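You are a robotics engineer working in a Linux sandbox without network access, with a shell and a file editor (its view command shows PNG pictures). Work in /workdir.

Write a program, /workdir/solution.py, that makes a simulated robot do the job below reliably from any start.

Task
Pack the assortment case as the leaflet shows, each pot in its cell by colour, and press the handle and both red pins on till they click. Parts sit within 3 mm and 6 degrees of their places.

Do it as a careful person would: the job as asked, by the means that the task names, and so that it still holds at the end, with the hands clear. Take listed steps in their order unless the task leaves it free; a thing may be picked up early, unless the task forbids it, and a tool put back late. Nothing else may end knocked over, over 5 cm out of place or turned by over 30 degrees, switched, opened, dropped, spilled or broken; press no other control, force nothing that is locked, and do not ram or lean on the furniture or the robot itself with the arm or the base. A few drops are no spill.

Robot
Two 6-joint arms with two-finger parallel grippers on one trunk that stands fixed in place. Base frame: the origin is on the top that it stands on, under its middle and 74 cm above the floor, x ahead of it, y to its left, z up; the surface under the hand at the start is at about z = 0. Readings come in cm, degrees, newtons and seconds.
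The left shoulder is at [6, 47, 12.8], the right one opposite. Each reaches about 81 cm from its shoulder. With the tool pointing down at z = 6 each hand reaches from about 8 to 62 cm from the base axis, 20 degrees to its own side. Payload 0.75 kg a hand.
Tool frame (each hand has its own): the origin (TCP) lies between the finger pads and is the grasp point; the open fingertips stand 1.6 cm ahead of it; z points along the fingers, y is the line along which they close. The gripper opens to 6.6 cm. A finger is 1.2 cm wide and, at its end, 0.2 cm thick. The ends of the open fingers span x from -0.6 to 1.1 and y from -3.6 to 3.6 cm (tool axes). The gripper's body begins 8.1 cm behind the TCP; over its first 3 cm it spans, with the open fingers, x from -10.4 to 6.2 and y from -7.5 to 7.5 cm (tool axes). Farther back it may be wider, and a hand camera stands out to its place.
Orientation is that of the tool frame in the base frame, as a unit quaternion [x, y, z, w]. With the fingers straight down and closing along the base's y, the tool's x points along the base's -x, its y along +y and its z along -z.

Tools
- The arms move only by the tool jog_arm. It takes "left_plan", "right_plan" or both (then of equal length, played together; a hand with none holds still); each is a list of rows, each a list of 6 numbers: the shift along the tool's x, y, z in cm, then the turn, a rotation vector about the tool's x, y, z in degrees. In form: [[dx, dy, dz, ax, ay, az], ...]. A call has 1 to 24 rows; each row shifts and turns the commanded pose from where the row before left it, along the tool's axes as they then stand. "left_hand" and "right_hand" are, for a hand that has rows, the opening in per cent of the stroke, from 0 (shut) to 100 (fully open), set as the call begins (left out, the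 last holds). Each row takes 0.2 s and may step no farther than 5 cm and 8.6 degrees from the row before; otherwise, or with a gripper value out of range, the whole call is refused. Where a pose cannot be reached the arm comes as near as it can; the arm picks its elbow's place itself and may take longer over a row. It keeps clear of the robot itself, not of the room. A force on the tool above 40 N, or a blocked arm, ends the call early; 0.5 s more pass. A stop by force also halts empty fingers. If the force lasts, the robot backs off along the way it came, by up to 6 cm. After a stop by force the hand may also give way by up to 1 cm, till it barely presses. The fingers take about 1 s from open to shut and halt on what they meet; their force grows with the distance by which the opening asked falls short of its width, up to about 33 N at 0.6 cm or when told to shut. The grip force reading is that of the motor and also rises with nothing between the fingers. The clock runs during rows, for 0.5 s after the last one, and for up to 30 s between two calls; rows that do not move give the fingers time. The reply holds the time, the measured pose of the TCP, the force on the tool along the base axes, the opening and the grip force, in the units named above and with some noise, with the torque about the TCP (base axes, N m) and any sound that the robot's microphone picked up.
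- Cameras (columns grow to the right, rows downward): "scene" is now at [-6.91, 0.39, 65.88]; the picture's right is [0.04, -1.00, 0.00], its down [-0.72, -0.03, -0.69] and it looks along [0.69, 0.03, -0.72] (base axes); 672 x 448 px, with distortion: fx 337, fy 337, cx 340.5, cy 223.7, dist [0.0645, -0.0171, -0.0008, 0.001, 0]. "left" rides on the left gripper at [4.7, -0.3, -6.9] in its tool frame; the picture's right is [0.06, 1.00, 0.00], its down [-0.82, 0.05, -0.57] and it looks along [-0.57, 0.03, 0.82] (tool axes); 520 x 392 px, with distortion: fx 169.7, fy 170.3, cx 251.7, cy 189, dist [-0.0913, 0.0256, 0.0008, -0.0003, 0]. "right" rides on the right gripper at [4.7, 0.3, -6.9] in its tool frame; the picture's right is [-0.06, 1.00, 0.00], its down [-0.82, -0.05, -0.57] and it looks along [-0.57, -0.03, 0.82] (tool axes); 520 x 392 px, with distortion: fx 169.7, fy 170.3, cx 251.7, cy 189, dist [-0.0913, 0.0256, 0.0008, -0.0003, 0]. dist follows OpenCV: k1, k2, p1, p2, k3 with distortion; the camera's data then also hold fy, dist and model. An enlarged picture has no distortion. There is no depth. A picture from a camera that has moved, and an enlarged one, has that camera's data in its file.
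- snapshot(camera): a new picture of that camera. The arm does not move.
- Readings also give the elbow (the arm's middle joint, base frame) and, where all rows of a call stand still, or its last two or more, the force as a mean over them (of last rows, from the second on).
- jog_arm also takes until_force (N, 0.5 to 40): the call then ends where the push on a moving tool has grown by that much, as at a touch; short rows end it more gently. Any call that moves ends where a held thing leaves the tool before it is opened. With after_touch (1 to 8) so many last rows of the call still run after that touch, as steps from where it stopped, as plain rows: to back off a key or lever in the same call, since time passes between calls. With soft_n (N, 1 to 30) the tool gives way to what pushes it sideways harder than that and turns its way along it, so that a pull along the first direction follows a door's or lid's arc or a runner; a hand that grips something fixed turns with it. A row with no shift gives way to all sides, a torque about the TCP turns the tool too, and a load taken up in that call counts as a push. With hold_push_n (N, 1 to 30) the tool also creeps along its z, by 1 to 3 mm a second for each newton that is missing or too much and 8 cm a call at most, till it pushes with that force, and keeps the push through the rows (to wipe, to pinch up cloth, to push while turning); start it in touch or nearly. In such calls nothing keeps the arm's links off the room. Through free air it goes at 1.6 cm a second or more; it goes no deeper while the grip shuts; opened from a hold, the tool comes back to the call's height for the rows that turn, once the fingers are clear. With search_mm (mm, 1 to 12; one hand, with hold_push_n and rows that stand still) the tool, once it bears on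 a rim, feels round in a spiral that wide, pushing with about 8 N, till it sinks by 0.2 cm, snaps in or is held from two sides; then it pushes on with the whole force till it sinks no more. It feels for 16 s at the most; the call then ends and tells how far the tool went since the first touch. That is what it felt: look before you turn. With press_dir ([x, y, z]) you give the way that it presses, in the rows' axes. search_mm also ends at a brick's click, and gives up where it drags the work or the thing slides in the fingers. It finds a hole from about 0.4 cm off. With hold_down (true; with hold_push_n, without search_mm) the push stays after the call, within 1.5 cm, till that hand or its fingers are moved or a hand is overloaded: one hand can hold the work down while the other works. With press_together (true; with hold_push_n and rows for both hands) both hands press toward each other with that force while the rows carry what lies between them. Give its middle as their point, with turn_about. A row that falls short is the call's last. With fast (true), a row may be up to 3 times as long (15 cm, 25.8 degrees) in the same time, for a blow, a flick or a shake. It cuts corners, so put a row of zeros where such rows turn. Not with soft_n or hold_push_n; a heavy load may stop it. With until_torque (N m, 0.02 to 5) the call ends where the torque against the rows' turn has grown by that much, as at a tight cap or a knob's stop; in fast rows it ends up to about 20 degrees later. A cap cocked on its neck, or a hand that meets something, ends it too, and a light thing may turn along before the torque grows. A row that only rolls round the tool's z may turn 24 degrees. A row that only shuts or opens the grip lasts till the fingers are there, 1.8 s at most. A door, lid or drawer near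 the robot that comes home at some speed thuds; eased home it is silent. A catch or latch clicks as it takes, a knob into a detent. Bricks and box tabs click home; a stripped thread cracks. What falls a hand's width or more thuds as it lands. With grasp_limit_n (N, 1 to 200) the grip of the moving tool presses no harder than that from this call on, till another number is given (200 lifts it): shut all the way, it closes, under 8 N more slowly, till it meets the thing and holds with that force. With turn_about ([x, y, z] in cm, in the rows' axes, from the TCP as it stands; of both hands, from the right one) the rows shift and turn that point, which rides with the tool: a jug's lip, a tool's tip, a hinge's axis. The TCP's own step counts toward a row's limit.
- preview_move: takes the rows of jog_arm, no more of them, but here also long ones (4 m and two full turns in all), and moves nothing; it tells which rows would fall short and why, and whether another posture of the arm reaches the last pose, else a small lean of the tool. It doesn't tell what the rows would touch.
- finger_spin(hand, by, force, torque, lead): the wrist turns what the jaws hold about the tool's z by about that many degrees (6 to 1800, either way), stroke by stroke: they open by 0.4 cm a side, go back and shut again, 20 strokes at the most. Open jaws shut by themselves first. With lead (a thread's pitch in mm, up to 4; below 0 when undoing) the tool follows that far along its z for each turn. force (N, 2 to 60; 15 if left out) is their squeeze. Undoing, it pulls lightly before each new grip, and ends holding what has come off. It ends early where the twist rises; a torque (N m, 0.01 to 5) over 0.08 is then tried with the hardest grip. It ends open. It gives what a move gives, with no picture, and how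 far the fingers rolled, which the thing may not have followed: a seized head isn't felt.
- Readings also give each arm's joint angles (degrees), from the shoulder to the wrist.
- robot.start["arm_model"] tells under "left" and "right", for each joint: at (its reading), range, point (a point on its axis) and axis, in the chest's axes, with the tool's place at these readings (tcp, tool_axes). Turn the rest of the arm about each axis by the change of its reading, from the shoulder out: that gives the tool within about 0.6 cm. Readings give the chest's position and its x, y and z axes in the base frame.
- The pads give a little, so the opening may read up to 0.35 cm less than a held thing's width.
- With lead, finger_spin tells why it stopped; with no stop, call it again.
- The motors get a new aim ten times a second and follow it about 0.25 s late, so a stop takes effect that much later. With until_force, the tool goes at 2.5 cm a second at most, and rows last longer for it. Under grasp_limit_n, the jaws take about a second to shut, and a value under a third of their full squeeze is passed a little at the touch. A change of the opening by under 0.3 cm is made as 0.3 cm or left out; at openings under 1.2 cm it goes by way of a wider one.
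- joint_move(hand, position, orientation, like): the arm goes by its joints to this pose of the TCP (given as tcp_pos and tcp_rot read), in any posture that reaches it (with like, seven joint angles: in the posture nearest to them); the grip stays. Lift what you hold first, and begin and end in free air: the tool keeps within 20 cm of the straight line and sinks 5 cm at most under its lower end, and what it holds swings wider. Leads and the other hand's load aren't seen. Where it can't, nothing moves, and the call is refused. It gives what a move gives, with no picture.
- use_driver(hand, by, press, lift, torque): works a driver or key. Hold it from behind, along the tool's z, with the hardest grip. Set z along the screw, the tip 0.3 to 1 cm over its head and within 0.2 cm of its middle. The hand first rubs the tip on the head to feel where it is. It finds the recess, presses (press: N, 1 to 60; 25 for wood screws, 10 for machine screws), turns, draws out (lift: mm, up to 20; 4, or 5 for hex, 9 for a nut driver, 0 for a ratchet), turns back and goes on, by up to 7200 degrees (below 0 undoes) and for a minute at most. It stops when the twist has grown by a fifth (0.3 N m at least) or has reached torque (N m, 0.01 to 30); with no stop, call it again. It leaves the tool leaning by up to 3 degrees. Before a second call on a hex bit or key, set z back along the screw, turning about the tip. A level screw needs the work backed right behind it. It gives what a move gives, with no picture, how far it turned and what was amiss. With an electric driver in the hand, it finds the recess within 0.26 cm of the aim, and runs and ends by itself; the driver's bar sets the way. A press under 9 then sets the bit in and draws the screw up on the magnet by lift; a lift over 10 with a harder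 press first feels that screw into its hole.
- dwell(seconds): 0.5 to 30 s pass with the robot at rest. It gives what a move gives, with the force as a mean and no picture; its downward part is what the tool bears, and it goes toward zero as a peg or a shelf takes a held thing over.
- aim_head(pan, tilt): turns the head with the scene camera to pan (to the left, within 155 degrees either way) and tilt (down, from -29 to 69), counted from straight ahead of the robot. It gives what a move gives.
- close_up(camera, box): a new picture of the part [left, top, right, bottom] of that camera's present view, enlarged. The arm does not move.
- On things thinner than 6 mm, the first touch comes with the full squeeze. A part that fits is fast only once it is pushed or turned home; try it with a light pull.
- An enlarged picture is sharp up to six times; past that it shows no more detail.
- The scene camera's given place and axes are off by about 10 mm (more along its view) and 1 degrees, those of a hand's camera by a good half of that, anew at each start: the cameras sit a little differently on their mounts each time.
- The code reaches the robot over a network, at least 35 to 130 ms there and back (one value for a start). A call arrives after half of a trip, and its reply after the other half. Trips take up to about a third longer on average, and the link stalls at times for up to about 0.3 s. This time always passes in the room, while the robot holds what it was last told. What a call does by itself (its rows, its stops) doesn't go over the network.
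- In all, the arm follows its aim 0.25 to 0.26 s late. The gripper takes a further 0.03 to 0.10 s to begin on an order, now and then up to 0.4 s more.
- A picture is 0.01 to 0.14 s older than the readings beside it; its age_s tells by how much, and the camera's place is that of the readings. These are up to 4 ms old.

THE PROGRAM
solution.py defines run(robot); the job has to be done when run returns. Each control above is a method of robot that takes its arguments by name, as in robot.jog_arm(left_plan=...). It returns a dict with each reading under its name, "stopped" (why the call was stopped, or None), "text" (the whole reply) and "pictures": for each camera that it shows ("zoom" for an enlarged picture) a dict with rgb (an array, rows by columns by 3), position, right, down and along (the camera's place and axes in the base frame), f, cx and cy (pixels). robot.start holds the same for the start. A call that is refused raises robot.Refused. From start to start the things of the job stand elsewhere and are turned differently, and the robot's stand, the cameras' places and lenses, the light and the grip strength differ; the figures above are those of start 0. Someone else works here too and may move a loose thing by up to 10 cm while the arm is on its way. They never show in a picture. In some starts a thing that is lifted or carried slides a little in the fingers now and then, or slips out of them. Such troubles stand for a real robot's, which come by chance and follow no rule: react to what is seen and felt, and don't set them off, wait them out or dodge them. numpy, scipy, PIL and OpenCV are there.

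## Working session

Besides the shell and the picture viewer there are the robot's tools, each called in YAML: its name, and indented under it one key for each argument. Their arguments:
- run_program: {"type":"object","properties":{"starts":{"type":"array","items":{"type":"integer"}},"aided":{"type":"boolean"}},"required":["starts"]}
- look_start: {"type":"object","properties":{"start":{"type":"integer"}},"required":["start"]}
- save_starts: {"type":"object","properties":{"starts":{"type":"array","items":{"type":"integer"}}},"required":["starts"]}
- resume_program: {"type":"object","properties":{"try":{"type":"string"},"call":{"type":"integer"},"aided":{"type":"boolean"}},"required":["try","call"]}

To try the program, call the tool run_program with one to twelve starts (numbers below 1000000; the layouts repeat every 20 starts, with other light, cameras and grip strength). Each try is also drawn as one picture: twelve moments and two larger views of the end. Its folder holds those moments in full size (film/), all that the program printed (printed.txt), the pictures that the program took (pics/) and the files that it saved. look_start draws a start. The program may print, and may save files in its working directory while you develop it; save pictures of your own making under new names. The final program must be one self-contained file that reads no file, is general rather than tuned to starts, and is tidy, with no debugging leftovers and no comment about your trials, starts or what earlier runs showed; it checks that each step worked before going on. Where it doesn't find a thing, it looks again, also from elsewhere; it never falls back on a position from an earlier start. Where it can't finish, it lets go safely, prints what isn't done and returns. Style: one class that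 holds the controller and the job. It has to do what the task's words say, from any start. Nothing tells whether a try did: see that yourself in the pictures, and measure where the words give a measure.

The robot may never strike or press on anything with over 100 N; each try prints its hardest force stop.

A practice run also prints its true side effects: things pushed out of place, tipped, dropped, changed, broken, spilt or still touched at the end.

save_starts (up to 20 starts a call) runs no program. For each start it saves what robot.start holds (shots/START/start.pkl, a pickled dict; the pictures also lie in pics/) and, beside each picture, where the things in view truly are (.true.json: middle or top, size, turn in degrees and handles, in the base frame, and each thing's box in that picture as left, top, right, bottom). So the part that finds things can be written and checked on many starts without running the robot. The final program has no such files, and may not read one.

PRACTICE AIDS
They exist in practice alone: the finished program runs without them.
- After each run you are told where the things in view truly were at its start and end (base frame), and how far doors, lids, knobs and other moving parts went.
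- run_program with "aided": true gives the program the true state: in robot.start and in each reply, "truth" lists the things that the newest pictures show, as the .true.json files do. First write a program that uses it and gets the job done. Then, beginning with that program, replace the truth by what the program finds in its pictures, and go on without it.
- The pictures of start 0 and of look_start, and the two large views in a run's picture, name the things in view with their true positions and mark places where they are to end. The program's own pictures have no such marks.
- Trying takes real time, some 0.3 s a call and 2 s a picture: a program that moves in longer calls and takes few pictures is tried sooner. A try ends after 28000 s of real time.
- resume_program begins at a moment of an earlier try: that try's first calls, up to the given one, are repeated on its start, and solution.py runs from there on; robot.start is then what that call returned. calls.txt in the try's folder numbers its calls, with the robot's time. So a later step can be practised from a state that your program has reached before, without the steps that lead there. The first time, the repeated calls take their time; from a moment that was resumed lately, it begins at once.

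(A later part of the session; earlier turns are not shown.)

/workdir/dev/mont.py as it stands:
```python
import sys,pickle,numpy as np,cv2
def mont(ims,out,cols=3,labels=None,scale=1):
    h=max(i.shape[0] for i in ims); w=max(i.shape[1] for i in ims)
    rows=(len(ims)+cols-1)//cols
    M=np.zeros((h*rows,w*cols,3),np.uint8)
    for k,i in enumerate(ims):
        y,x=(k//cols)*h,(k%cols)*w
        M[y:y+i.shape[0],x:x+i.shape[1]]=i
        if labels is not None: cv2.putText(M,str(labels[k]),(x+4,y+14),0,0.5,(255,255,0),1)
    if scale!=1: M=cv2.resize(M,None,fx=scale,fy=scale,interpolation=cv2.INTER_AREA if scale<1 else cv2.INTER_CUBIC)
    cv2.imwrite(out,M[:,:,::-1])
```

```bash
cd /workdir; ls -la . src dev runs; cat src/10_head.py; cat src/30_vision.py
```

```text
.:
total 36
drwxr-xr-x  8 agent agent 4096 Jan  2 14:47 .
drwxr-xr-x 22 root  root  4096 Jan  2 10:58 ..
drwxr-xr-x  3 agent agent 4096 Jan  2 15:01 dev
drwxr-xr-x  2 agent agent 4096 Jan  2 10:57 pics
drwxr-xr-x  7 agent agent 4096 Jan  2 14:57 runs
drwxr-xr-x 22 agent agent 4096 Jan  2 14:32 shots
-rw-r--r--  1 agent agent 1805 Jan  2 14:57 solution.py
drwxr-xr-x  2 agent agent 4096 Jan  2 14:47 src
drwxr-xr-x  3 agent agent 4096 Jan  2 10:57 start0

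dev:
total 60
drwxr-xr-x 3 agent agent 4096 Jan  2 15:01 .
drwxr-xr-x 8 agent agent 4096 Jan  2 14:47 ..
drwxr-xr-x 2 agent agent 4096 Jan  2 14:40 __pycache__
-rw-r--r-- 1 agent agent 4007 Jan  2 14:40 base.py
-rw-r--r-- 1 agent agent 7673 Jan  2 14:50 geom.py
-rw-r--r-- 1 agent agent  574 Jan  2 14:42 mont.py
-rw-r--r-- 1 agent agent 3644 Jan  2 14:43 rough.py
-rw-r--r-- 1 agent agent  772 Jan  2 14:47 t1.py
-rw-r--r-- 1 agent agent 1674 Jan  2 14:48 t2.py
-rw-r--r-- 1 agent agent 2222 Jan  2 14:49 t3.py
-rw-r--r-- 1 agent agent 1554 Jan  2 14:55 t4.py
-rw-r--r-- 1 agent agent 1810 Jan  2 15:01 t5.py
-rw-r--r-- 1 agent agent 1606 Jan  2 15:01 t6.py
-rw-r--r-- 1 agent agent 1229 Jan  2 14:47 vis.py

runs:
total 28
drwxr-xr-x 7 agent agent 4096 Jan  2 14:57 .
drwxr-xr-x 8 agent agent 4096 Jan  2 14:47 ..
drwxr-xr-x 4 agent agent 4096 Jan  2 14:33 002_start0
drwxr-xr-x 4 agent agent 4096 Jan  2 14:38 003_start0
drwxr-xr-x 4 agent agent 4096 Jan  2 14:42 004_start0
drwxr-xr-x 4 agent agent 4096 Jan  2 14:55 005_start1
drwxr-xr-x 4 agent agent 4096 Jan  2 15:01 006_start3

src:
total 28
drwxr-xr-x 2 agent agent  4096 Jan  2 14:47 .
drwxr-xr-x 8 agent agent  4096 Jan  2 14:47 ..
-rw-r--r-- 1 agent agent  2590 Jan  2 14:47 10_head.py
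-rw-r--r-- 1 agent agent 15734 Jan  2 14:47 30_vision.py
"""Packs the assortment case: dividers, pots, handle, lid and locking pins.

Lengths are in cm.  Poses are 4x4 matrices in the kit frame, whose origin lies on the table
under the middle of the case, with x toward the leaflet, y to the left and z up.
"""
import itertools

import cv2
import numpy as np
from scipy.linalg import block_diag
from scipy.spatial.transform import Rotation

X, Y, Z = np.eye(3)
HANDS = ("left", "right")


def turn(vector):
    return cv2.Rodrigues(np.asarray(vector, float))[0]


def about(axis, degrees):
    return turn(np.asarray(axis, float) * np.radians(degrees))


def pose(position=(0, 0, 0), rotation=None):
    T = np.eye(4)
    T[:3, 3] = position
    if rotation is not None:
        T[:3, :3] = rotation
    return T


def inverse(T):
    return pose(-T[:3, :3].T @ T[:3, 3], T[:3, :3].T)


def carry(T, points):
    return np.asarray(points, float) @ T[:3, :3].T + T[:3, 3]


def nudge(twist):
    return pose(twist[:3], turn(twist[3:]))


def gap(A, B):
    """The shift and turn, in A's axes, that lead from pose A to pose B."""
    D = inverse(A) @ B
    return np.r_[D[:3, 3], Rotation.from_matrix(D[:3, :3]).as_rotvec()]


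def unit(v):
    v = np.asarray(v, float)
    return v / np.maximum(np.linalg.norm(v, axis=-1, keepdims=True), 1e-12)


def spread(shift, degrees):
    """A square root of a pose's covariance, from standard deviations along and about its axes."""
    return np.diag(np.r_[np.ones(3) * shift, np.radians(np.ones(3) * degrees)])


def box(xs, ys, zs, material, rounding=0.0):
    corners = list(itertools.product(sorted(xs), sorted(ys), sorted(zs)))
    return "block", np.array(corners, float), material, rounding


def rod(x, y, zs, radius, material, rounding=0.0):
    return "rod", np.array([x, y, *zs, radius], float), material, rounding


# Typical colours.  "blind" stands for surfaces whose outline or look is not known well.
COLOURS = {
    "table": (165, 170, 168), "board": (195, 152, 100), "rack": (112, 80, 54),
    "case": (108, 114, 122), "hole": (30, 32, 36), "white": (215, 212, 200),
    "black": (34, 35, 36), "glass": (150, 165, 168), "jar": (85, 85, 80),
    "red": (200, 45, 40), "yellow": (215, 170, 30), "green": (40, 125, 75), "blue": (35, 90, 175),
    "blind": (60, 60, 60),
}
MATERIALS = list(COLOURS)
PALETTE = np.array(list(COLOURS.values()), float)
GLASS, BLIND = MATERIALS.index("glass"), MATERIALS.index("blind")
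# Turns a step in log colour into brightness and two hue parts; brightness counts for less.
HUE = np.array([[0.14, 0.14, 0.14], [0.707, 0.0, -0.707], [-0.408, 0.816, -0.408]]).T
    # ------------------------------------------------------------------ the world model

    def place(self, name, T, parent=None, solids=None):
        """Puts a named frame at a pose in its parent, and gives it a shape if solids are named."""
        self.frames[name] = (parent, T)
        if solids is not None:
            self.shapes[name] = self.prepare(solids)

    def where(self, name):
        parent, T = self.frames[name]
        return T if parent is None else self.where(parent) @ T

    def rides_on(self, name, other):
        return name is not None and (name == other or self.rides_on(self.frames[name][0], other))

    @staticmethod
    def prepare(solids):
        """Works out the faces of blocks and rods and a dense set of points along their edges."""
        solids = sorted(solids, key=lambda solid: solid[0])
        planes, rods, edges, hull = [], [], [], []

        def add(points, along, first, second, length):
            n = len(points)
            stretch = len(edges) * 32 + (np.arange(n) * np.ceil(length / 4) // n)
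            if material != "blind" and length < 100:
                parts = [np.broadcast_to(v, (n, 3)) for v in (points, along, first, second)]
                edges.append(np.column_stack(parts + [np.full(n, rounding), np.full(n, index),
                                                      stretch, np.full(n, length / n)]))

        for index, (kind, size, material, rounding) in enumerate(solids):
            if kind == "block":
                cube, faces = size.reshape(2, 2, 2, 3), {}
                for axis, side in itertools.product(range(3), range(2)):
                    a, b, c, d = np.take(cube, side, axis).reshape(4, 3)
                    normal, middle = unit(np.cross(d - a, c - b)), (a + b + c + d) / 4
                    normal = normal * np.sign(normal @ (middle - size.mean(0)))
                    faces[axis, side] = np.r_[normal, normal @ middle]
                planes.append(list(faces.values()))
                for (i, j), s, t in itertools.product(((0, 1), (0, 2), (1, 2)), range(2), range(2)):
                    a, b = np.take(np.take(cube, t, j), s, i)
                    length = np.linalg.norm(b - a)
                    n = int(min(length, 100) / 0.08) + 1
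                    points = a + np.outer((np.arange(n) + 0.5) / n, b - a)
                    add(points, unit(b - a), faces[i, s][:3], faces[j, t][:3], length)
                hull += list(size)
            else:
                x, y, low, high, radius = size
                rods.append(np.r_[size, material == "blind"])
                n = int(radius * 20) + 4
                for (z, side), quarter in itertools.product(((low, -1), (high, 1)), range(4)):
                    angle = (quarter + np.arange(n) / n) * np.pi / 2
                    out = np.column_stack([np.cos(angle), np.sin(angle), 0 * angle])
                    add([x, y, z] + radius * out, np.cross(Z, out), side * Z, out, radius * np.pi / 2)
                hull += list(box((x - radius, x + radius), (y - radius, y + radius), (low, high), "")[1])
        middle = (np.min(hull, 0) + np.max(hull, 0)) / 2
        return {"solids": solids, "planes": np.array(planes, np.float32).reshape(-1, 6, 4),
                "rods": np.array(rods).reshape(-1, 6), "edges": np.vstack(edges + [np.zeros((0, 16))]),
                "materials": np.array([MATERIALS.index(solid[2]) for solid in solids]),
                "middle": middle, "radius": np.linalg.norm(hull - middle, axis=1).max()}

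    @staticmethod
    def pierce(shape, eye, rays):
        """Where rays enter each solid of a shape: distances (inf for a miss) and face normals."""
        rays = np.where(np.abs(rays) < 1e-9, 1e-9, rays)
        planes, rods = shape["planes"], shape["rods"]
        slope = planes[:, :, :3] @ rays.T.astype(np.float32)
        slope[slope == 0] = 1e-9
        cross = (planes[:, :, 3] - planes[:, :, :3] @ eye.astype(np.float32))[:, :, None] / slope
        entries = np.where(slope < 0, cross, -np.inf)
        enter, leave = entries.max(1), np.where(slope > 0, cross, np.inf).min(1)
        normals = np.take_along_axis(planes[:, :, :3], entries.argmax(1)[:, :, None], 1)
        offset = eye[:2] - rods[:, :2]
        a, b = (rays[:, :2] ** 2).sum(1), offset @ rays[:, :2].T
        room = b * b - a * ((offset ** 2).sum(1) - rods[:, 4] ** 2)[:, None]
        root = np.sqrt(np.maximum(room, 0))
        caps = (rods[:, 2:4, None] - eye[2]) / rays[:, 2]
        wall = (-b - root) / a
        radial = (offset[:, None] + wall[:, :, None] * rays[:, :2]) / rods[:, 4, None, None]
        radial = np.concatenate([radial, 0 * wall[:, :, None]], 2)
        facing = np.where((wall > caps.min(1))[:, :, None], radial, -np.sign(rays[:, 2:]) * Z)
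        enter = np.vstack([enter, np.maximum(wall, caps.min(1))])
        leave = np.vstack([leave, np.minimum((-b + root) / a, caps.max(1))])
        return np.where((enter < leave) & (enter > 0), enter, np.inf), np.vstack([normals, facing])

    def render(self, picture, pixels):
        """Casts rays through pixels: the solid each meets, its material and its expected colour."""
        C, n = self.where(picture["frame"]), len(pixels)
        rays = self.rays(picture, pixels)
        depth, tint = np.full(n, np.inf), np.full(n, np.inf)
        solid, material, up = np.full(n, -1), np.full(n, BLIND), np.zeros(n)
        for number, (name, shape) in enumerate(self.shapes.items()):
            T = self.where(name)
            toward = carry(T, shape["middle"]) - C[:3, 3]
            near = np.flatnonzero(toward @ toward - np.maximum(rays @ toward, 0) ** 2 < shape["radius"] ** 2)
            if not len(near):
                continue
            reach, normals = self.pierce(shape, carry(inverse(T), C[:3, 3]), rays[near] @ T[:3, :3])
            clear = shape["materials"] == GLASS
            tint[near] = np.minimum(tint[near], reach[clear].min(0, initial=np.inf))
            reach[clear] = np.inf
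            first, column = reach.argmin(0), np.arange(len(near))
            closer = reach[first, column] < depth[near]
            hit, first, column = near[closer], first[closer], column[closer]
            depth[hit], solid[hit] = reach[first, column], number * 1000 + first
            material[hit], up[hit] = shape["materials"][first], normals[first, column] @ T[2, :3]
        colour = PALETTE[material] * (0.6 + 0.4 * np.maximum(up, 0))[:, None]
        tinted = tint < depth
        colour[tinted] = 0.65 * colour[tinted] + 0.35 * PALETTE[GLASS]
        return solid, material, colour, tinted

    # ------------------------------------------------------------------ fitting the model to pictures

    def project(self, picture, points):
        p = carry(inverse(self.where(picture["frame"])), points)
        return p[..., :2] / np.maximum(p[..., 2:], 1e-3) * picture["f"] + picture["centre"]

    def rays(self, picture, pixels):
        flat = (np.atleast_2d(pixels) - picture["centre"]) / picture["f"]
        return unit(np.column_stack([flat, np.ones(len(flat))])) @ self.where(picture["frame"])[:3, :3].T

    def outline(self, name, eye):
        """Edge points of a shape that face the eye: place, direction, solid, stretch and spacing."""
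        shape, T = self.shapes[name], self.where(name)
        eye, E = carry(inverse(T), eye), shape["edges"]
        view = unit(E[:, :3] - eye)
        first, second = (E[:, 6:9] * view).sum(1) < 0, (E[:, 9:12] * view).sum(1) < 0
        corner, rim = E[:, 6:9] + E[:, 9:12], unit(np.cross(E[:, 3:6], view))
        out = np.where((first & second)[:, None], unit(corner), rim * np.sign((rim * corner).sum(1))[:, None])
        rows = [np.column_stack([E[:, :3] + E[:, 12:13] * (out - corner), E[:, 3:6], E[:, 13:]])[first | second]]
        for k, (x, y, low, high, radius, blind) in enumerate(shape["rods"]):
            distance, n = np.hypot(eye[0] - x, eye[1] - y), int((high - low) / 0.08)
            for side in (-1, 1) if distance > radius and n and not blind else ():
                angle = np.arctan2(eye[1] - y, eye[0] - x) + side * np.arccos(radius / distance)
                row = [x + radius * np.cos(angle), y + radius * np.sin(angle), low, 0, 0, 1,
                       len(shape["planes"]) + k, -4 * k - 2 + side, 0.08]
                rows.append(row + np.outer(np.arange(n) + 0.5, np.eye(9)[2] * (high - low) / n))
        rows = np.vstack(rows)
        return carry(T, rows[:, :3]), rows[:, 3:6] @ T[:3, :3].T, rows[:, 6].astype(int), rows[:, 7], rows[:, 8]

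    def probes(self, picture, names):
        """The model's edge points that the picture should show, with the colour step across each."""
        C, size = self.where(picture["frame"]), np.array(picture["rgb"].shape[1::-1])
        found = []
        for name in names:
            number = list(self.shapes).index(name)
            points, along, solid, stretch, spacing = self.outline(name, C[:3, 3])
            pixels = self.project(picture, points)
            run = (self.project(picture, points + 0.01 * along) - pixels) * 100
            pitch = np.clip(self.shapes[name]["radius"], 2.5, 6.0)
            keep = (np.arange(len(points)) * 0.618034 % 1 < np.linalg.norm(run, axis=1) * spacing / pitch)
            keep &= ((pixels > 4) & (pixels < size - 5)).all(1) & ((points - C[:3, 3]) @ C[:3, 2] > 2)
            found.append(np.column_stack([points, pixels, unit(run) @ [[0, 1], [-1, 0]], number * 1000 + solid,
                                          number * 1e6 + stretch, self.shapes[name]["materials"][solid]])[keep])
        F = np.vstack(found)
        pixels, normals, own = F[:, 3:5], F[:, 5:7], F[:, 7].astype(int)
        solid, material, colour, tinted = (v.reshape(2, len(F), *v.shape[1:]) for v in self.render(
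            picture, np.vstack([pixels - 1.2 * normals, pixels + 1.2 * normals])))
        step = (np.log(colour[1] + 12) - np.log(colour[0] + 12)) @ HUE
        seen = np.where(F[:, 9] == GLASS, tinted[0] != tinted[1], (solid == own).any(0))
        seen &= (material != BLIND).all(0) & (np.linalg.norm(step, axis=1) > 0.1)
        return {"points": F[seen, :3], "pixels": pixels[seen], "normals": normals[seen], "step": step[seen],
                "solid": own[seen], "stretch": F[seen, 8]}

    @staticmethod
    def edge_hits(picture, probes, reach):
        """The best few picture edges across each probe: their offsets in pixels and their worth."""
        normals, expected = probes["normals"], probes["step"]
        half = int(reach.max()) + 4
        line = probes["pixels"][:, None] + np.arange(-half, half + 1)[:, None] * normals[:, None]
        along = (normals @ [[0, 1], [-1, 0]])[:, None]
        profile = sum(cv2.remap(picture["rgb"], (line + k * along).astype(np.float32), None, cv2.INTER_LINEAR,
                                borderMode=cv2.BORDER_REPLICATE) for k in (-1.5, 0, 1.5)) / 3
        profile = cv2.GaussianBlur(profile, (5, 1), 0.8)
        sharp = np.linalg.norm(profile[:, 3:-1] - profile[:, 1:-3], axis=2)
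        step = (np.log(profile[:, 5:-1] + 12) - np.log(profile[:, 1:-5] + 12)) @ HUE
        agree = np.maximum((step * unit(expected)[:, None]).sum(2), 0)
        worth = (agree / (np.linalg.norm(step, axis=2) + 1e-6)) ** 2
        worth *= np.minimum(agree / (0.5 * np.linalg.norm(expected, axis=1))[:, None], 1) ** 2
        before, peak, after = sharp[:, :-2], sharp[:, 1:-1], sharp[:, 2:]
        offsets = np.arange(3 - half, half - 2) + np.clip(
            (after - before) / np.maximum(2 * (2 * peak - before - after), 1e-6), -0.5, 0.5)
        worth *= (peak >= before) & (peak > after) & (np.abs(offsets) < reach[:, None])
        best = np.argsort(-worth, 1)[:, :4]
        return np.take_along_axis(offsets, best, 1), np.take_along_axis(worth, best, 1)

    def sensitivity(self, picture, probes, free):
        """How far each probe moves across its edge, in pixels, per twist of each free frame."""
        C, points, normals = self.where(picture["frame"]), probes["points"], probes["normals"]
        p = carry(inverse(C), points)
        slope = np.column_stack([normals, -(normals * p[:, :2]).sum(1) / p[:, 2]]) * picture["f"] / p[:, 2:]
        slope, columns = slope @ C[:3, :3].T, []
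        for frame in free:
            T = self.where(frame)
            moves = np.array([self.rides_on(name, frame) for name in self.shapes], float)
            sign = moves[probes["solid"] // 1000] - self.rides_on(picture["frame"], frame)
            local = slope @ T[:3, :3] * sign[:, None]
            columns += [local, np.cross(carry(inverse(T), points), local)]
        return np.hstack(columns), picture["f"] / p[:, 2]

    def fit(self, pictures, names, free, tries=24):
        """Moves the free frames till the edges of the named shapes lie on those in the pictures.

        free maps each frame to a square root of its pose's covariance.  Returns these roots as they
        are afterwards, and for each shape the share and the count of its edge points that matched.
        """
        starts = {frame: self.frames[frame][1] for frame in free}
        root = block_diag(*free.values())
        state, identity = np.zeros(root.shape[1]), np.eye(root.shape[1])
        information, result = identity, {name: (0.0, 0) for name in names}
        for looseness, count in ((1.0, tries), (0.15, 4), (0.0, 1)):
            rows = []
            for picture in pictures:
                probes = self.probes(picture, names)
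                if len(probes["solid"]):
                    J, scale = self.sensitivity(picture, probes, free)
                    A = J @ root
                    reach = np.minimum(3 * looseness * np.linalg.norm(A, axis=1), 70) + 4
                    _, stretch, counts = np.unique(probes["stretch"], return_inverse=True, return_counts=True)
                    share = 1 / (1 + counts[stretch] * (0.15 + (0.02 * scale) ** 2))
                    rows.append((A, *self.edge_hits(picture, probes, reach), share, scale, probes["solid"]))
            if not rows:
                break
            A, offsets, worth, share, scale, solid = (np.concatenate(column) for column in zip(*rows))
            sway, blur = np.linalg.norm(A, axis=1) * looseness, np.hypot(0.8, 0.025 * scale)
            guesses = self.random.normal(size=(count, len(state))) * looseness
            guesses[0] = 0
            for heat in (0.5, 0.35, 0.25, 0.17, 0.11, 0.07, 0.04, 0.02, 0, 0):
                width = np.hypot(blur, heat * sway)
                miss = offsets - (guesses @ A.T)[:, :, None]
                belief = worth * np.exp(-0.5 * (miss / width[:, None]) ** 2)
                total = belief.sum(2) + 1e-9
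                weight = total / (total + 0.15) * share * (blur / width) ** 2 / 0.4
                matrices = identity + (A.T * weight[:, None]) @ A
                pull = (weight * (belief * miss).sum(2) / total) @ A - state - guesses
                guesses = guesses + np.linalg.solve(matrices, pull[:, :, None])[:, :, 0]
            best = np.argmax(np.log1p(total / 0.15) @ np.sqrt(share) - 0.5 * ((state + guesses) ** 2).sum(1))
            state, information = state + guesses[best], matrices[best]
            for frame, twist in zip(free, (root @ state).reshape(-1, 6)):
                self.frames[frame] = (self.frames[frame][0], starts[frame] @ nudge(twist))
            for name in names:
                matched = total[best][solid // 1000 == list(self.shapes).index(name)] > 0.2
                result[name] = (matched.mean() if len(matched) else 0.0, int(matched.sum()))
        after = root @ np.linalg.cholesky(np.linalg.inv(information))
        roots = {frame: np.linalg.qr(after[6 * k:6 * k + 6].T, "r").T for k, frame in enumerate(free)}
        return roots, result
```

```bash
cd /workdir; cat dev/base.py; cat dev/vis.py; cat dev/geom.py
```

```text
import numpy as np, pickle, cv2
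from scipy.spatial.transform import Rotation as Rot
def T_(p=(0,0,0),R=None):
    T=np.eye(4); T[:3,3]=p
    if R is not None: T[:3,:3]=R
    return T
def rv(v): return cv2.Rodrigues(np.asarray(v,float))[0]
def rz(a): return rv([0,0,np.radians(a)])
def ry(a): return rv([0,np.radians(a),0])
def rx(a): return rv([np.radians(a),0,0])
def logR(R): return Rot.from_matrix(R).as_rotvec()
def inv(T):
    o=np.eye(4); o[:3,:3]=T[:3,:3].T; o[:3,3]=-T[:3,:3].T@T[:3,3]; return o
DOWN=np.diag([-1.,1,-1])
def down(p,yaw=0): return T_(p,rz(yaw)@DOWN)
def readT(r,h): return T_(r[h+'_tcp_pos'],Rot.from_quat(r[h+'_tcp_rot']).as_matrix())
class Kin:
    def __init__(s,start,h):
        m=start['arm_model'][h]; k=[0,1,3,4,5,6]; s.k=k
        s.at=np.radians(np.array(m['at'])[k]); s.lim=np.radians(np.array(m['range'])[k])
        s.pt=np.array(m['point'])[k]+[0,0,start['chest position'][2]]; a=np.array(m['axis'])[k]; s.ax=a/np.linalg.norm(a,axis=1)[:,None]
        U,_,V=np.linalg.svd(np.array(m['tool_axes']).T)
        s.T0=T_(np.array(m['tcp'])+[0,0,start['chest position'][2]],U@V)
    def fk(s,q,full=False):
        T=np.eye(4); P=[];A=[]
        for i in range(6):
            P.append(T[:3,:3]@s.pt[i]+T[:3,3]); A.append(T[:3,:3]@s.ax[i])
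            R=rv(s.ax[i]*(q[i]-s.at[i])); T=T@T_(s.pt[i]-R@s.pt[i],R)
        T=T@s.T0
        if not full: return T
        P=np.array(P);A=np.array(A)
        return T,np.vstack([np.cross(A,T[:3,3]-P).T,A.T]),P
    def ik(s,T,q):
        q=np.array(q,float)
        for _ in range(60):
            F,J,_p=s.fk(q,True); e=np.r_[T[:3,3]-F[:3,3],20*logR(T[:3,:3]@F[:3,:3].T)]
            if np.linalg.norm(e)<1e-4: break
            J=J*np.array([1,1,1,20,20,20])[:,None]
            d=np.linalg.solve(J.T@J+0.05*np.eye(6),J.T@e); q+=d*min(1,0.3/np.abs(d).max())
        return q,np.linalg.norm(e)
class Bot:
    def __init__(s,robot):
        s.r=robot; s.last=robot.start; s.log=[]
        s.kin={h:Kin(robot.start,h) for h in('left','right')}
        s.cmd={h:T_(robot.start[h+'_tcp_pos'],DOWN) for h in('left','right')}
        s.shots=[]
        s.log.append(dict(tag='start',r={k:v for k,v in robot.start.items() if k not in('pictures',)},cmd={h:s.cmd[h].copy() for h in s.cmd}))
    def q(s,h): return np.radians(np.array(s.last[h+'_joint angles'])[[0,1,3,4,5,6]])
    def rows(s,A,Ts):
        o=[]
        for B in Ts:
            D=inv(A)@B; o.append([float(x) for x in np.r_[D[:3,3],np.degrees(logR(D[:3,:3]))]]); A=B
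        return o
    def play(s,paths,tag='',**k):
        n=max(len(p) for p in paths.values())
        paths={h:list(p)+[p[-1]]*(n-len(p)) for h,p in paths.items()}
        for i in range(0,n,24):
            a={h+'_plan':s.rows(s.cmd[h],p[i:i+24]) for h,p in paths.items()}
            s.last=s.r.jog_arm(**a,**k)
            for h,p in paths.items(): s.cmd[h]=p[i:i+24][-1]
            s.note(tag)
            if s.last['stopped']: print('STOP',tag,s.last['stopped']); break
        return s.last
    def note(s,tag): s.log.append(dict(tag=tag,r={k:v for k,v in s.last.items() if k!='pictures'},cmd={h:s.cmd[h].copy() for h in s.cmd}))
    def line(s,A,B,step=3.,turn=8.):
        w=logR(B[:3,:3]@A[:3,:3].T); d=B[:3,3]-A[:3,3]
        n=max(1,int(np.ceil(max(np.linalg.norm(d)/step,np.degrees(np.linalg.norm(w))/turn))))
        return [T_(A[:3,3]+d*t,rv(w*t)@A[:3,:3]) for t in np.arange(1,n+1)/n]
    def go(s,tag='go',**g):
        return s.play({h:s.line(s.cmd[h],T) for h,T in g.items()},tag)
    def grip(s,h,pc): return s.play({h:[s.cmd[h]]},'grip',**{h+'_hand':pc})
    def shot(s,cam,box=None,tag=''):
        r=s.r.snapshot(camera=cam) if box is None else s.r.close_up(camera=cam,box=box)
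        p=r['pictures'][cam if box is None else 'zoom']
        s.shots.append(dict(cam=cam,box=box,tag=tag,pic=p,r={k:v for k,v in s.last.items() if k!='pictures'},truth=r.get('truth')))
        return p
    def save(s): pickle.dump(dict(log=s.log,shots=s.shots,start=s.r.start),open('data.pkl','wb'))
import sys,pickle,json,glob,time
sys.path.insert(0,'/workdir/dev')
from mont import mont
exec(open('/workdir/src/10_head.py').read()+'\nclass V:\n'+open('/workdir/src/30_vision.py').read())
np.set_printoptions(suppress=True,precision=2,linewidth=200)
def newV():
    v=V(); v.frames={}; v.shapes={}; v.random=np.random.default_rng(0); return v
def camT(p):
    U,_,W=np.linalg.svd(np.array([p['right'],p['down'],p['along']]).T); return pose(p['position'],U@W)
def mkpic(p,frame):
    rgb=p['rgb']
    if 'dist' in p:
        K=np.array([[p['f'],0,p['cx']],[0,p['fy'],p['cy']],[0,0,1]]); N=K.copy(); N[1,1]=p['f']
        rgb=cv2.undistort(rgb,K,np.array(p['dist']),None,N)
    return dict(rgb=rgb.astype(np.float32),f=p['f'],centre=np.array([p['cx'],p['cy']]),frame=frame)
def overlay(v,pic,names,k=1):
    im=cv2.resize(pic['rgb'].astype(np.uint8),None,fx=k,fy=k,interpolation=cv2.INTER_CUBIC)
    pr=v.probes(pic,names)
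    if len(pr['solid']):
        o,w=v.edge_hits(pic,pr,np.full(len(pr['solid']),4.))
        ok=((np.abs(o)<1.5)&(w>0.25)).any(1)
        for p,g in zip(pr['pixels'],ok):
            q=((p+.5)*k-.5).round().astype(int); im[q[1]:q[1]+1+(k>1),q[0]:q[0]+1+(k>1)]=(0,255,0) if g else (255,0,255)
    return im
from vis import *
G=dict(bx0=-7.2,bx1=18.8,by0=-36.,by1=36.,
 lx0=14.9,lx1=16.7,ly0=15.25,ly1=35.75,lz=2.0,
 sx0=0.4,sx1=11.2,sy0=19.,sy1=30.,sz=2.0,
 px0=-0.8,px1=16.4,py0=-32.9,py1=-16.1,pz=1.8,
 nx0=-5.8,nx1=-3.6,ny0=-28.75,ny1=-20.25,nz=3.0,
 cx=5.2,cy=10.1,wall=0.28,cz=3.9,floor=1.15,lugx=1.3,lugy=12.5,lugz=3.3,holey=11.4,holer=0.33,
 kx0=5.3,kx1=6.1,ky0=10.2,ky1=11.0,kxs=3.9,kys=8.8,kz=1.5,
 ribg=0.3,ribt=0.15,ribd=0.4,ribz=3.6,pitch=4.9,
 capr=1.65,capz=3.7,jarr=1.5,
 hl=4.5,hw=0.8,hb=2.2,hy=3.6,hr=0.78,
 pinr=0.6,colr=0.75,col0=1.9,col1=2.35,
 lidx=5.55,lidy=10.45,lidz=3.6,pegr=0.4,tabx=1.3,tabz=0.5,
 lp=0.,dummy=0)
S=(-1,1)
def fixture(g):
    return [box((g['bx0'],g['bx1']),(g['by0'],g['by1']),(0,.9),'board'),
      box((g['lx0'],g['lx1']),(g['ly0'],g['ly1']),(.9,g['lz']),'rack'),
      box((g['sx0'],g['sx1']),(g['sy0'],g['sy1']),(.9,g['sz']),'rack'),
      box((g['px0'],g['px1']),(g['py0'],g['py1']),(.9,g['pz']),'rack'),
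      box((g['nx0'],g['nx1']),(g['ny0'],g['ny1']),(.9,g['nz']),'rack')]+[
      b for s in S for t in S for b in (box((s*g['kxs'],s*g['kx1']),(t*g['ky0'],t*g['ky1']),(.9,g['kz']),'rack',.08),)+((box((s*g['kx0'],s*g['kx1']),(t*g['kys'],t*g['ky0']),(.9,g['kz']),'rack',.08),) if s<0 else ())]
def case(g):
    x,y,w,z=g['cx'],g['cy'],g['wall'],g['cz']
    o=[box((-x+.1,x-.1),(-y+.1,y-.1),(.9,g['floor']),'case')]
    for s in S:
        o+=[box((s*x,s*(x-w)),(-y,y),(.9,z),'case',.1),box((-x,x),(s*y,s*(y-w)),(.9,z),'case',.1),
            box((-g['lugx'],g['lugx']),(s*y,s*g['lugy']),(.9,g['lugz']),'case'),rod(0,s*g['holey'],(g['lugz']-.02,g['lugz']+.005),g['holer'],'hole')]
        for t in S:
            o+=[box((t*g['ribg'],t*(g['ribg']+g['ribt'])),(s*(y-w),s*(y-w-g['ribd'])),(1,g['ribz']),'case')]
            o+=[box((s*(x-w),s*(x-w-g['ribd'])),(k*g['pitch']+t*g['ribg'],k*g['pitch']+t*(g['ribg']+g['ribt'])),(1,g['ribz']),'case') for k in(-1,0,1)]
    return o
def pot(g,c): return [rod(0,0,(g['capz'],5),g['capr'],c,.06),rod(0,0,(0,g['capz']),g['jarr'],'jar')]
def handle(g): return [box((-g['hw'],g['hw']),(-g['hl'],g['hl']),(g['hb'],3.6),'black',.25)]+[rod(0,s*g['hy'],(0,g['hb']),g['hr'],'black') for s in S]
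def pin(g): return [rod(0,0,(g['col1'],6.4),g['pinr'],'red',.15),rod(0,0,(g['col0'],g['col1']),g['colr'],'red'),rod(0,0,(0,g['col0']),.35,'red')]
def lid(g): return [box((-g['lidx'],g['lidx']),(-g['lidy'],g['lidy']),(0,g['lidz']),'glass',.1)]+[b for s in S for b in(rod(0,s*g['hy'],(g['lidz'],4.5),g['pegr'],'case',.06),box((-g['tabx'],g['tabx']),(s*g['lidy'],s*12.5),(0,g['tabz']),'glass'))]
def short(g): return [box((-4.85,4.85),(-.15,.15),(0,2.4),'white')]
def long_(g): return [box((-.15,.15),(-9.75,9.75),(0,2.4),'white')]
def builders(truth,origin):
    B={'table':(lambda g:[box((-100,100),(-200,200),(-1,0),'table')],pose()),'fixture':(fixture,pose()),'case':(case,pose())}
    for i,t in enumerate(truth):
        n=t['name']; c=np.array(t['centre'])-origin; c[2]=t['foot_top_z'][0]
        if t['tilt']!=0: continue
        f={'long divider':long_,'short divider':short,'clear case lid':lid,'black case handle':handle,'red locking pin':pin}.get(n) or (lambda g,n=n:pot(g,n.split('-')[0]))
        if n!='assortment case': B[n.split()[-1 if 'divider' not in n else 0]+str(i)]=(f,pose(c,about(Z,t['yaw']+90) if n in('clear case lid','black case handle') else None))
    return B
def dpoints(P,s0,s1):
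    k,a=s0[0],s0[1]; d=s1[1]-a
    if not np.abs(d).max(): return np.zeros_like(P)
    if k=='rod':
        r=unit(np.c_[P[:,:2]-a[:2],0*P[:,0]]); t=(P[:,2]-a[2])/(a[3]-a[2])
        return np.r_[d[:2],0]+r*d[4]+np.outer(d[2]*(1-t)+d[3]*t,Z)
    best=np.full(len(P),1e9); out=np.zeros_like(P)
    for i in range(8):
        for b in(1,2,4):
            if i&b: continue
            e=a[i|b]-a[i]; t=np.clip((P-a[i])@e/(e@e),0,1); dist=np.linalg.norm(P-a[i]-np.outer(t,e),axis=1)
            m=dist<best; best[m]=dist[m]; out[m]=(np.outer(1-t,d[i])+np.outer(t,d[i|b]))[m]
    return out
def ba_rows(v,pic,names,B,g,keys,free,reach):
    pr=v.probes(pic,names)
    if not len(pr['solid']): return None
    J,scale=v.sensitivity(pic,pr,free)
    o,w=v.edge_hits(pic,pr,np.maximum(3,reach*scale))
    JG=np.zeros((len(o),len(keys))); L=list(v.shapes)
    for n in names:
        m=pr['solid']//1000==L.index(n)
        if not m.any(): continue
        T=v.where(n); P=carry(inverse(T),pr['points']); s0=sorted(B[n][0](g),key=lambda s:s[0])
        for j,k in enumerate(keys):
            s1=sorted(B[n][0]({**g,k:g[k]+1e-3}),key=lambda s:s[0])
            for i in range(len(s0)):
                if np.abs(s0[i][1]-s1[i][1]).max()==0: continue
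                mm=m&(pr['solid']%1000==i)
                if mm.any():
                    dP=dpoints(P[mm],s0[i],s1[i])@T[:3,:3].T
                    JG[mm,j]=((v.project(pic,pr['points'][mm]+dP)-v.project(pic,pr['points'][mm]))*pr['normals'][mm]).sum(1)*1e3
    wd=np.hypot(.8,reach*.3*scale)
    b=w*np.exp(-.5*(o/wd[:,None])**2); tot=b.sum(1)+1e-9
    _,st,cn=np.unique(pr['stretch'],return_inverse=True,return_counts=True)
    W=tot/(tot+.15)/(1+cn[st]*(.15+(.02*scale)**2))/.4
    k=b.argmax(1)
    return J,JG,o[np.arange(len(o)),k],W
def ba(v,items,B,g,keys,priors,reaches,gsig=.5):
    """items: (pic,names,free frames,setup); priors: frame->(T0,root)"""
    fr=list(priors); n=6*len(fr)+len(keys); g0=dict(g)
    for reach in reaches:
        for nme in B: v.shapes[nme]=v.prepare(B[nme][0](g))
        H=np.zeros((n,n)); r=np.zeros(n); ss=sw=0
        for i,f in enumerate(fr):
            I=np.linalg.inv(priors[f][1]@priors[f][1].T+1e-12*np.eye(6)); H[6*i:6*i+6,6*i:6*i+6]+=I; r[6*i:6*i+6]-=I@gap(priors[f][0],v.frames[f][1])
        for j,k in enumerate(keys): H[6*len(fr)+j,6*len(fr)+j]+=1/gsig**2; r[6*len(fr)+j]+=(g0[k]-g[k])/gsig**2
        for pic,names,free,setup in items:
            if setup: setup()
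            x=ba_rows(v,pic,names,B,g,keys,free,reach)
            if x is None: continue
            J,JG,o,W=x; idx=np.r_[np.concatenate([np.arange(6)+6*fr.index(f) for f in free]),6*len(fr)+np.arange(len(keys))].astype(int)
            A=np.c_[J,JG]; H[np.ix_(idx,idx)]+=(A.T*W)@A; r[idx]+=A.T@(W*o); ss+=W@o**2; sw+=W.sum()
        d=np.linalg.solve(H,r)
        for i,f in enumerate(fr): v.frames[f]=(v.frames[f][0],v.frames[f][1]@nudge(d[6*i:6*i+6]))
        for j,k in enumerate(keys): g[k]+=d[6*len(fr)+j]
        print('rms px',round((ss/sw)**.5,2),'w',round(sw))
    sd=np.sqrt(np.diag(np.linalg.inv(H)))[6*len(fr):]
    for nme in B: v.shapes[nme]=v.prepare(B[nme][0](g))
    print(' '.join(f'{k}={g[k]:.3f}({s:.2f})' for k,s in zip(keys,sd)))
F=dict(z0=1.5,xa0=-.2,xb0=.8,yi0=0.,yo0=.15,xa1=-1.3,xb1=1.3,yi1=0.28,yo1=1.8,zb=-2.)
def wedge(s,a,b,m): return ('block',np.array([[e[i],s*e[j],e[0]] for i in(1,2) for j in(3,4) for e in(a,b)]),m,0.)
def finger(g,s):
    V_=np.array([[g[x+k],s*g[y+k],z] for x in('xa','xb') for y in(('yi','yo') if s>0 else('yo','yi')) for k,z in(('1',g['zb']),('0',g['z0']))])
    return [('block',V_,'black',0.),wedge(s,(-1.7,-1.3,1.3,.15,2.05),(-3.8,-1.9,1.7,.3,3.9),'blind'),wedge(s,(-3.8,-1.9,1.7,.3,3.9),(-8.1,-2.2,1.9,.4,4.3),'blind')]
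MOUNT={'left':pose([4.74,-.28,-6.83],np.array([[.06,1,0],[-.82,.05,-.57],[-.57,.03,.82]]).T),'right':pose([4.7,.36,-6.87],np.array([[-.06,1,0],[-.82,-.05,-.57],[-.57,-.03,.82]]).T)}
def readT(r,h): return pose(r[h+'_tcp_pos'],Rotation.from_quat(r[h+'_tcp_rot']).as_matrix())
for h in HANDS:
    Ms=[inverse(readT(s,h))@camT(s['pictures'][h]) for s in (pickle.load(open(f'/workdir/shots/{i}/start.pkl','rb')) for i in range(20))]
    MOUNT[h]=pose(np.mean([M[:3,3] for M in Ms],0),Rotation.from_matrix([M[:3,:3] for M in Ms]).mean().as_matrix())
```

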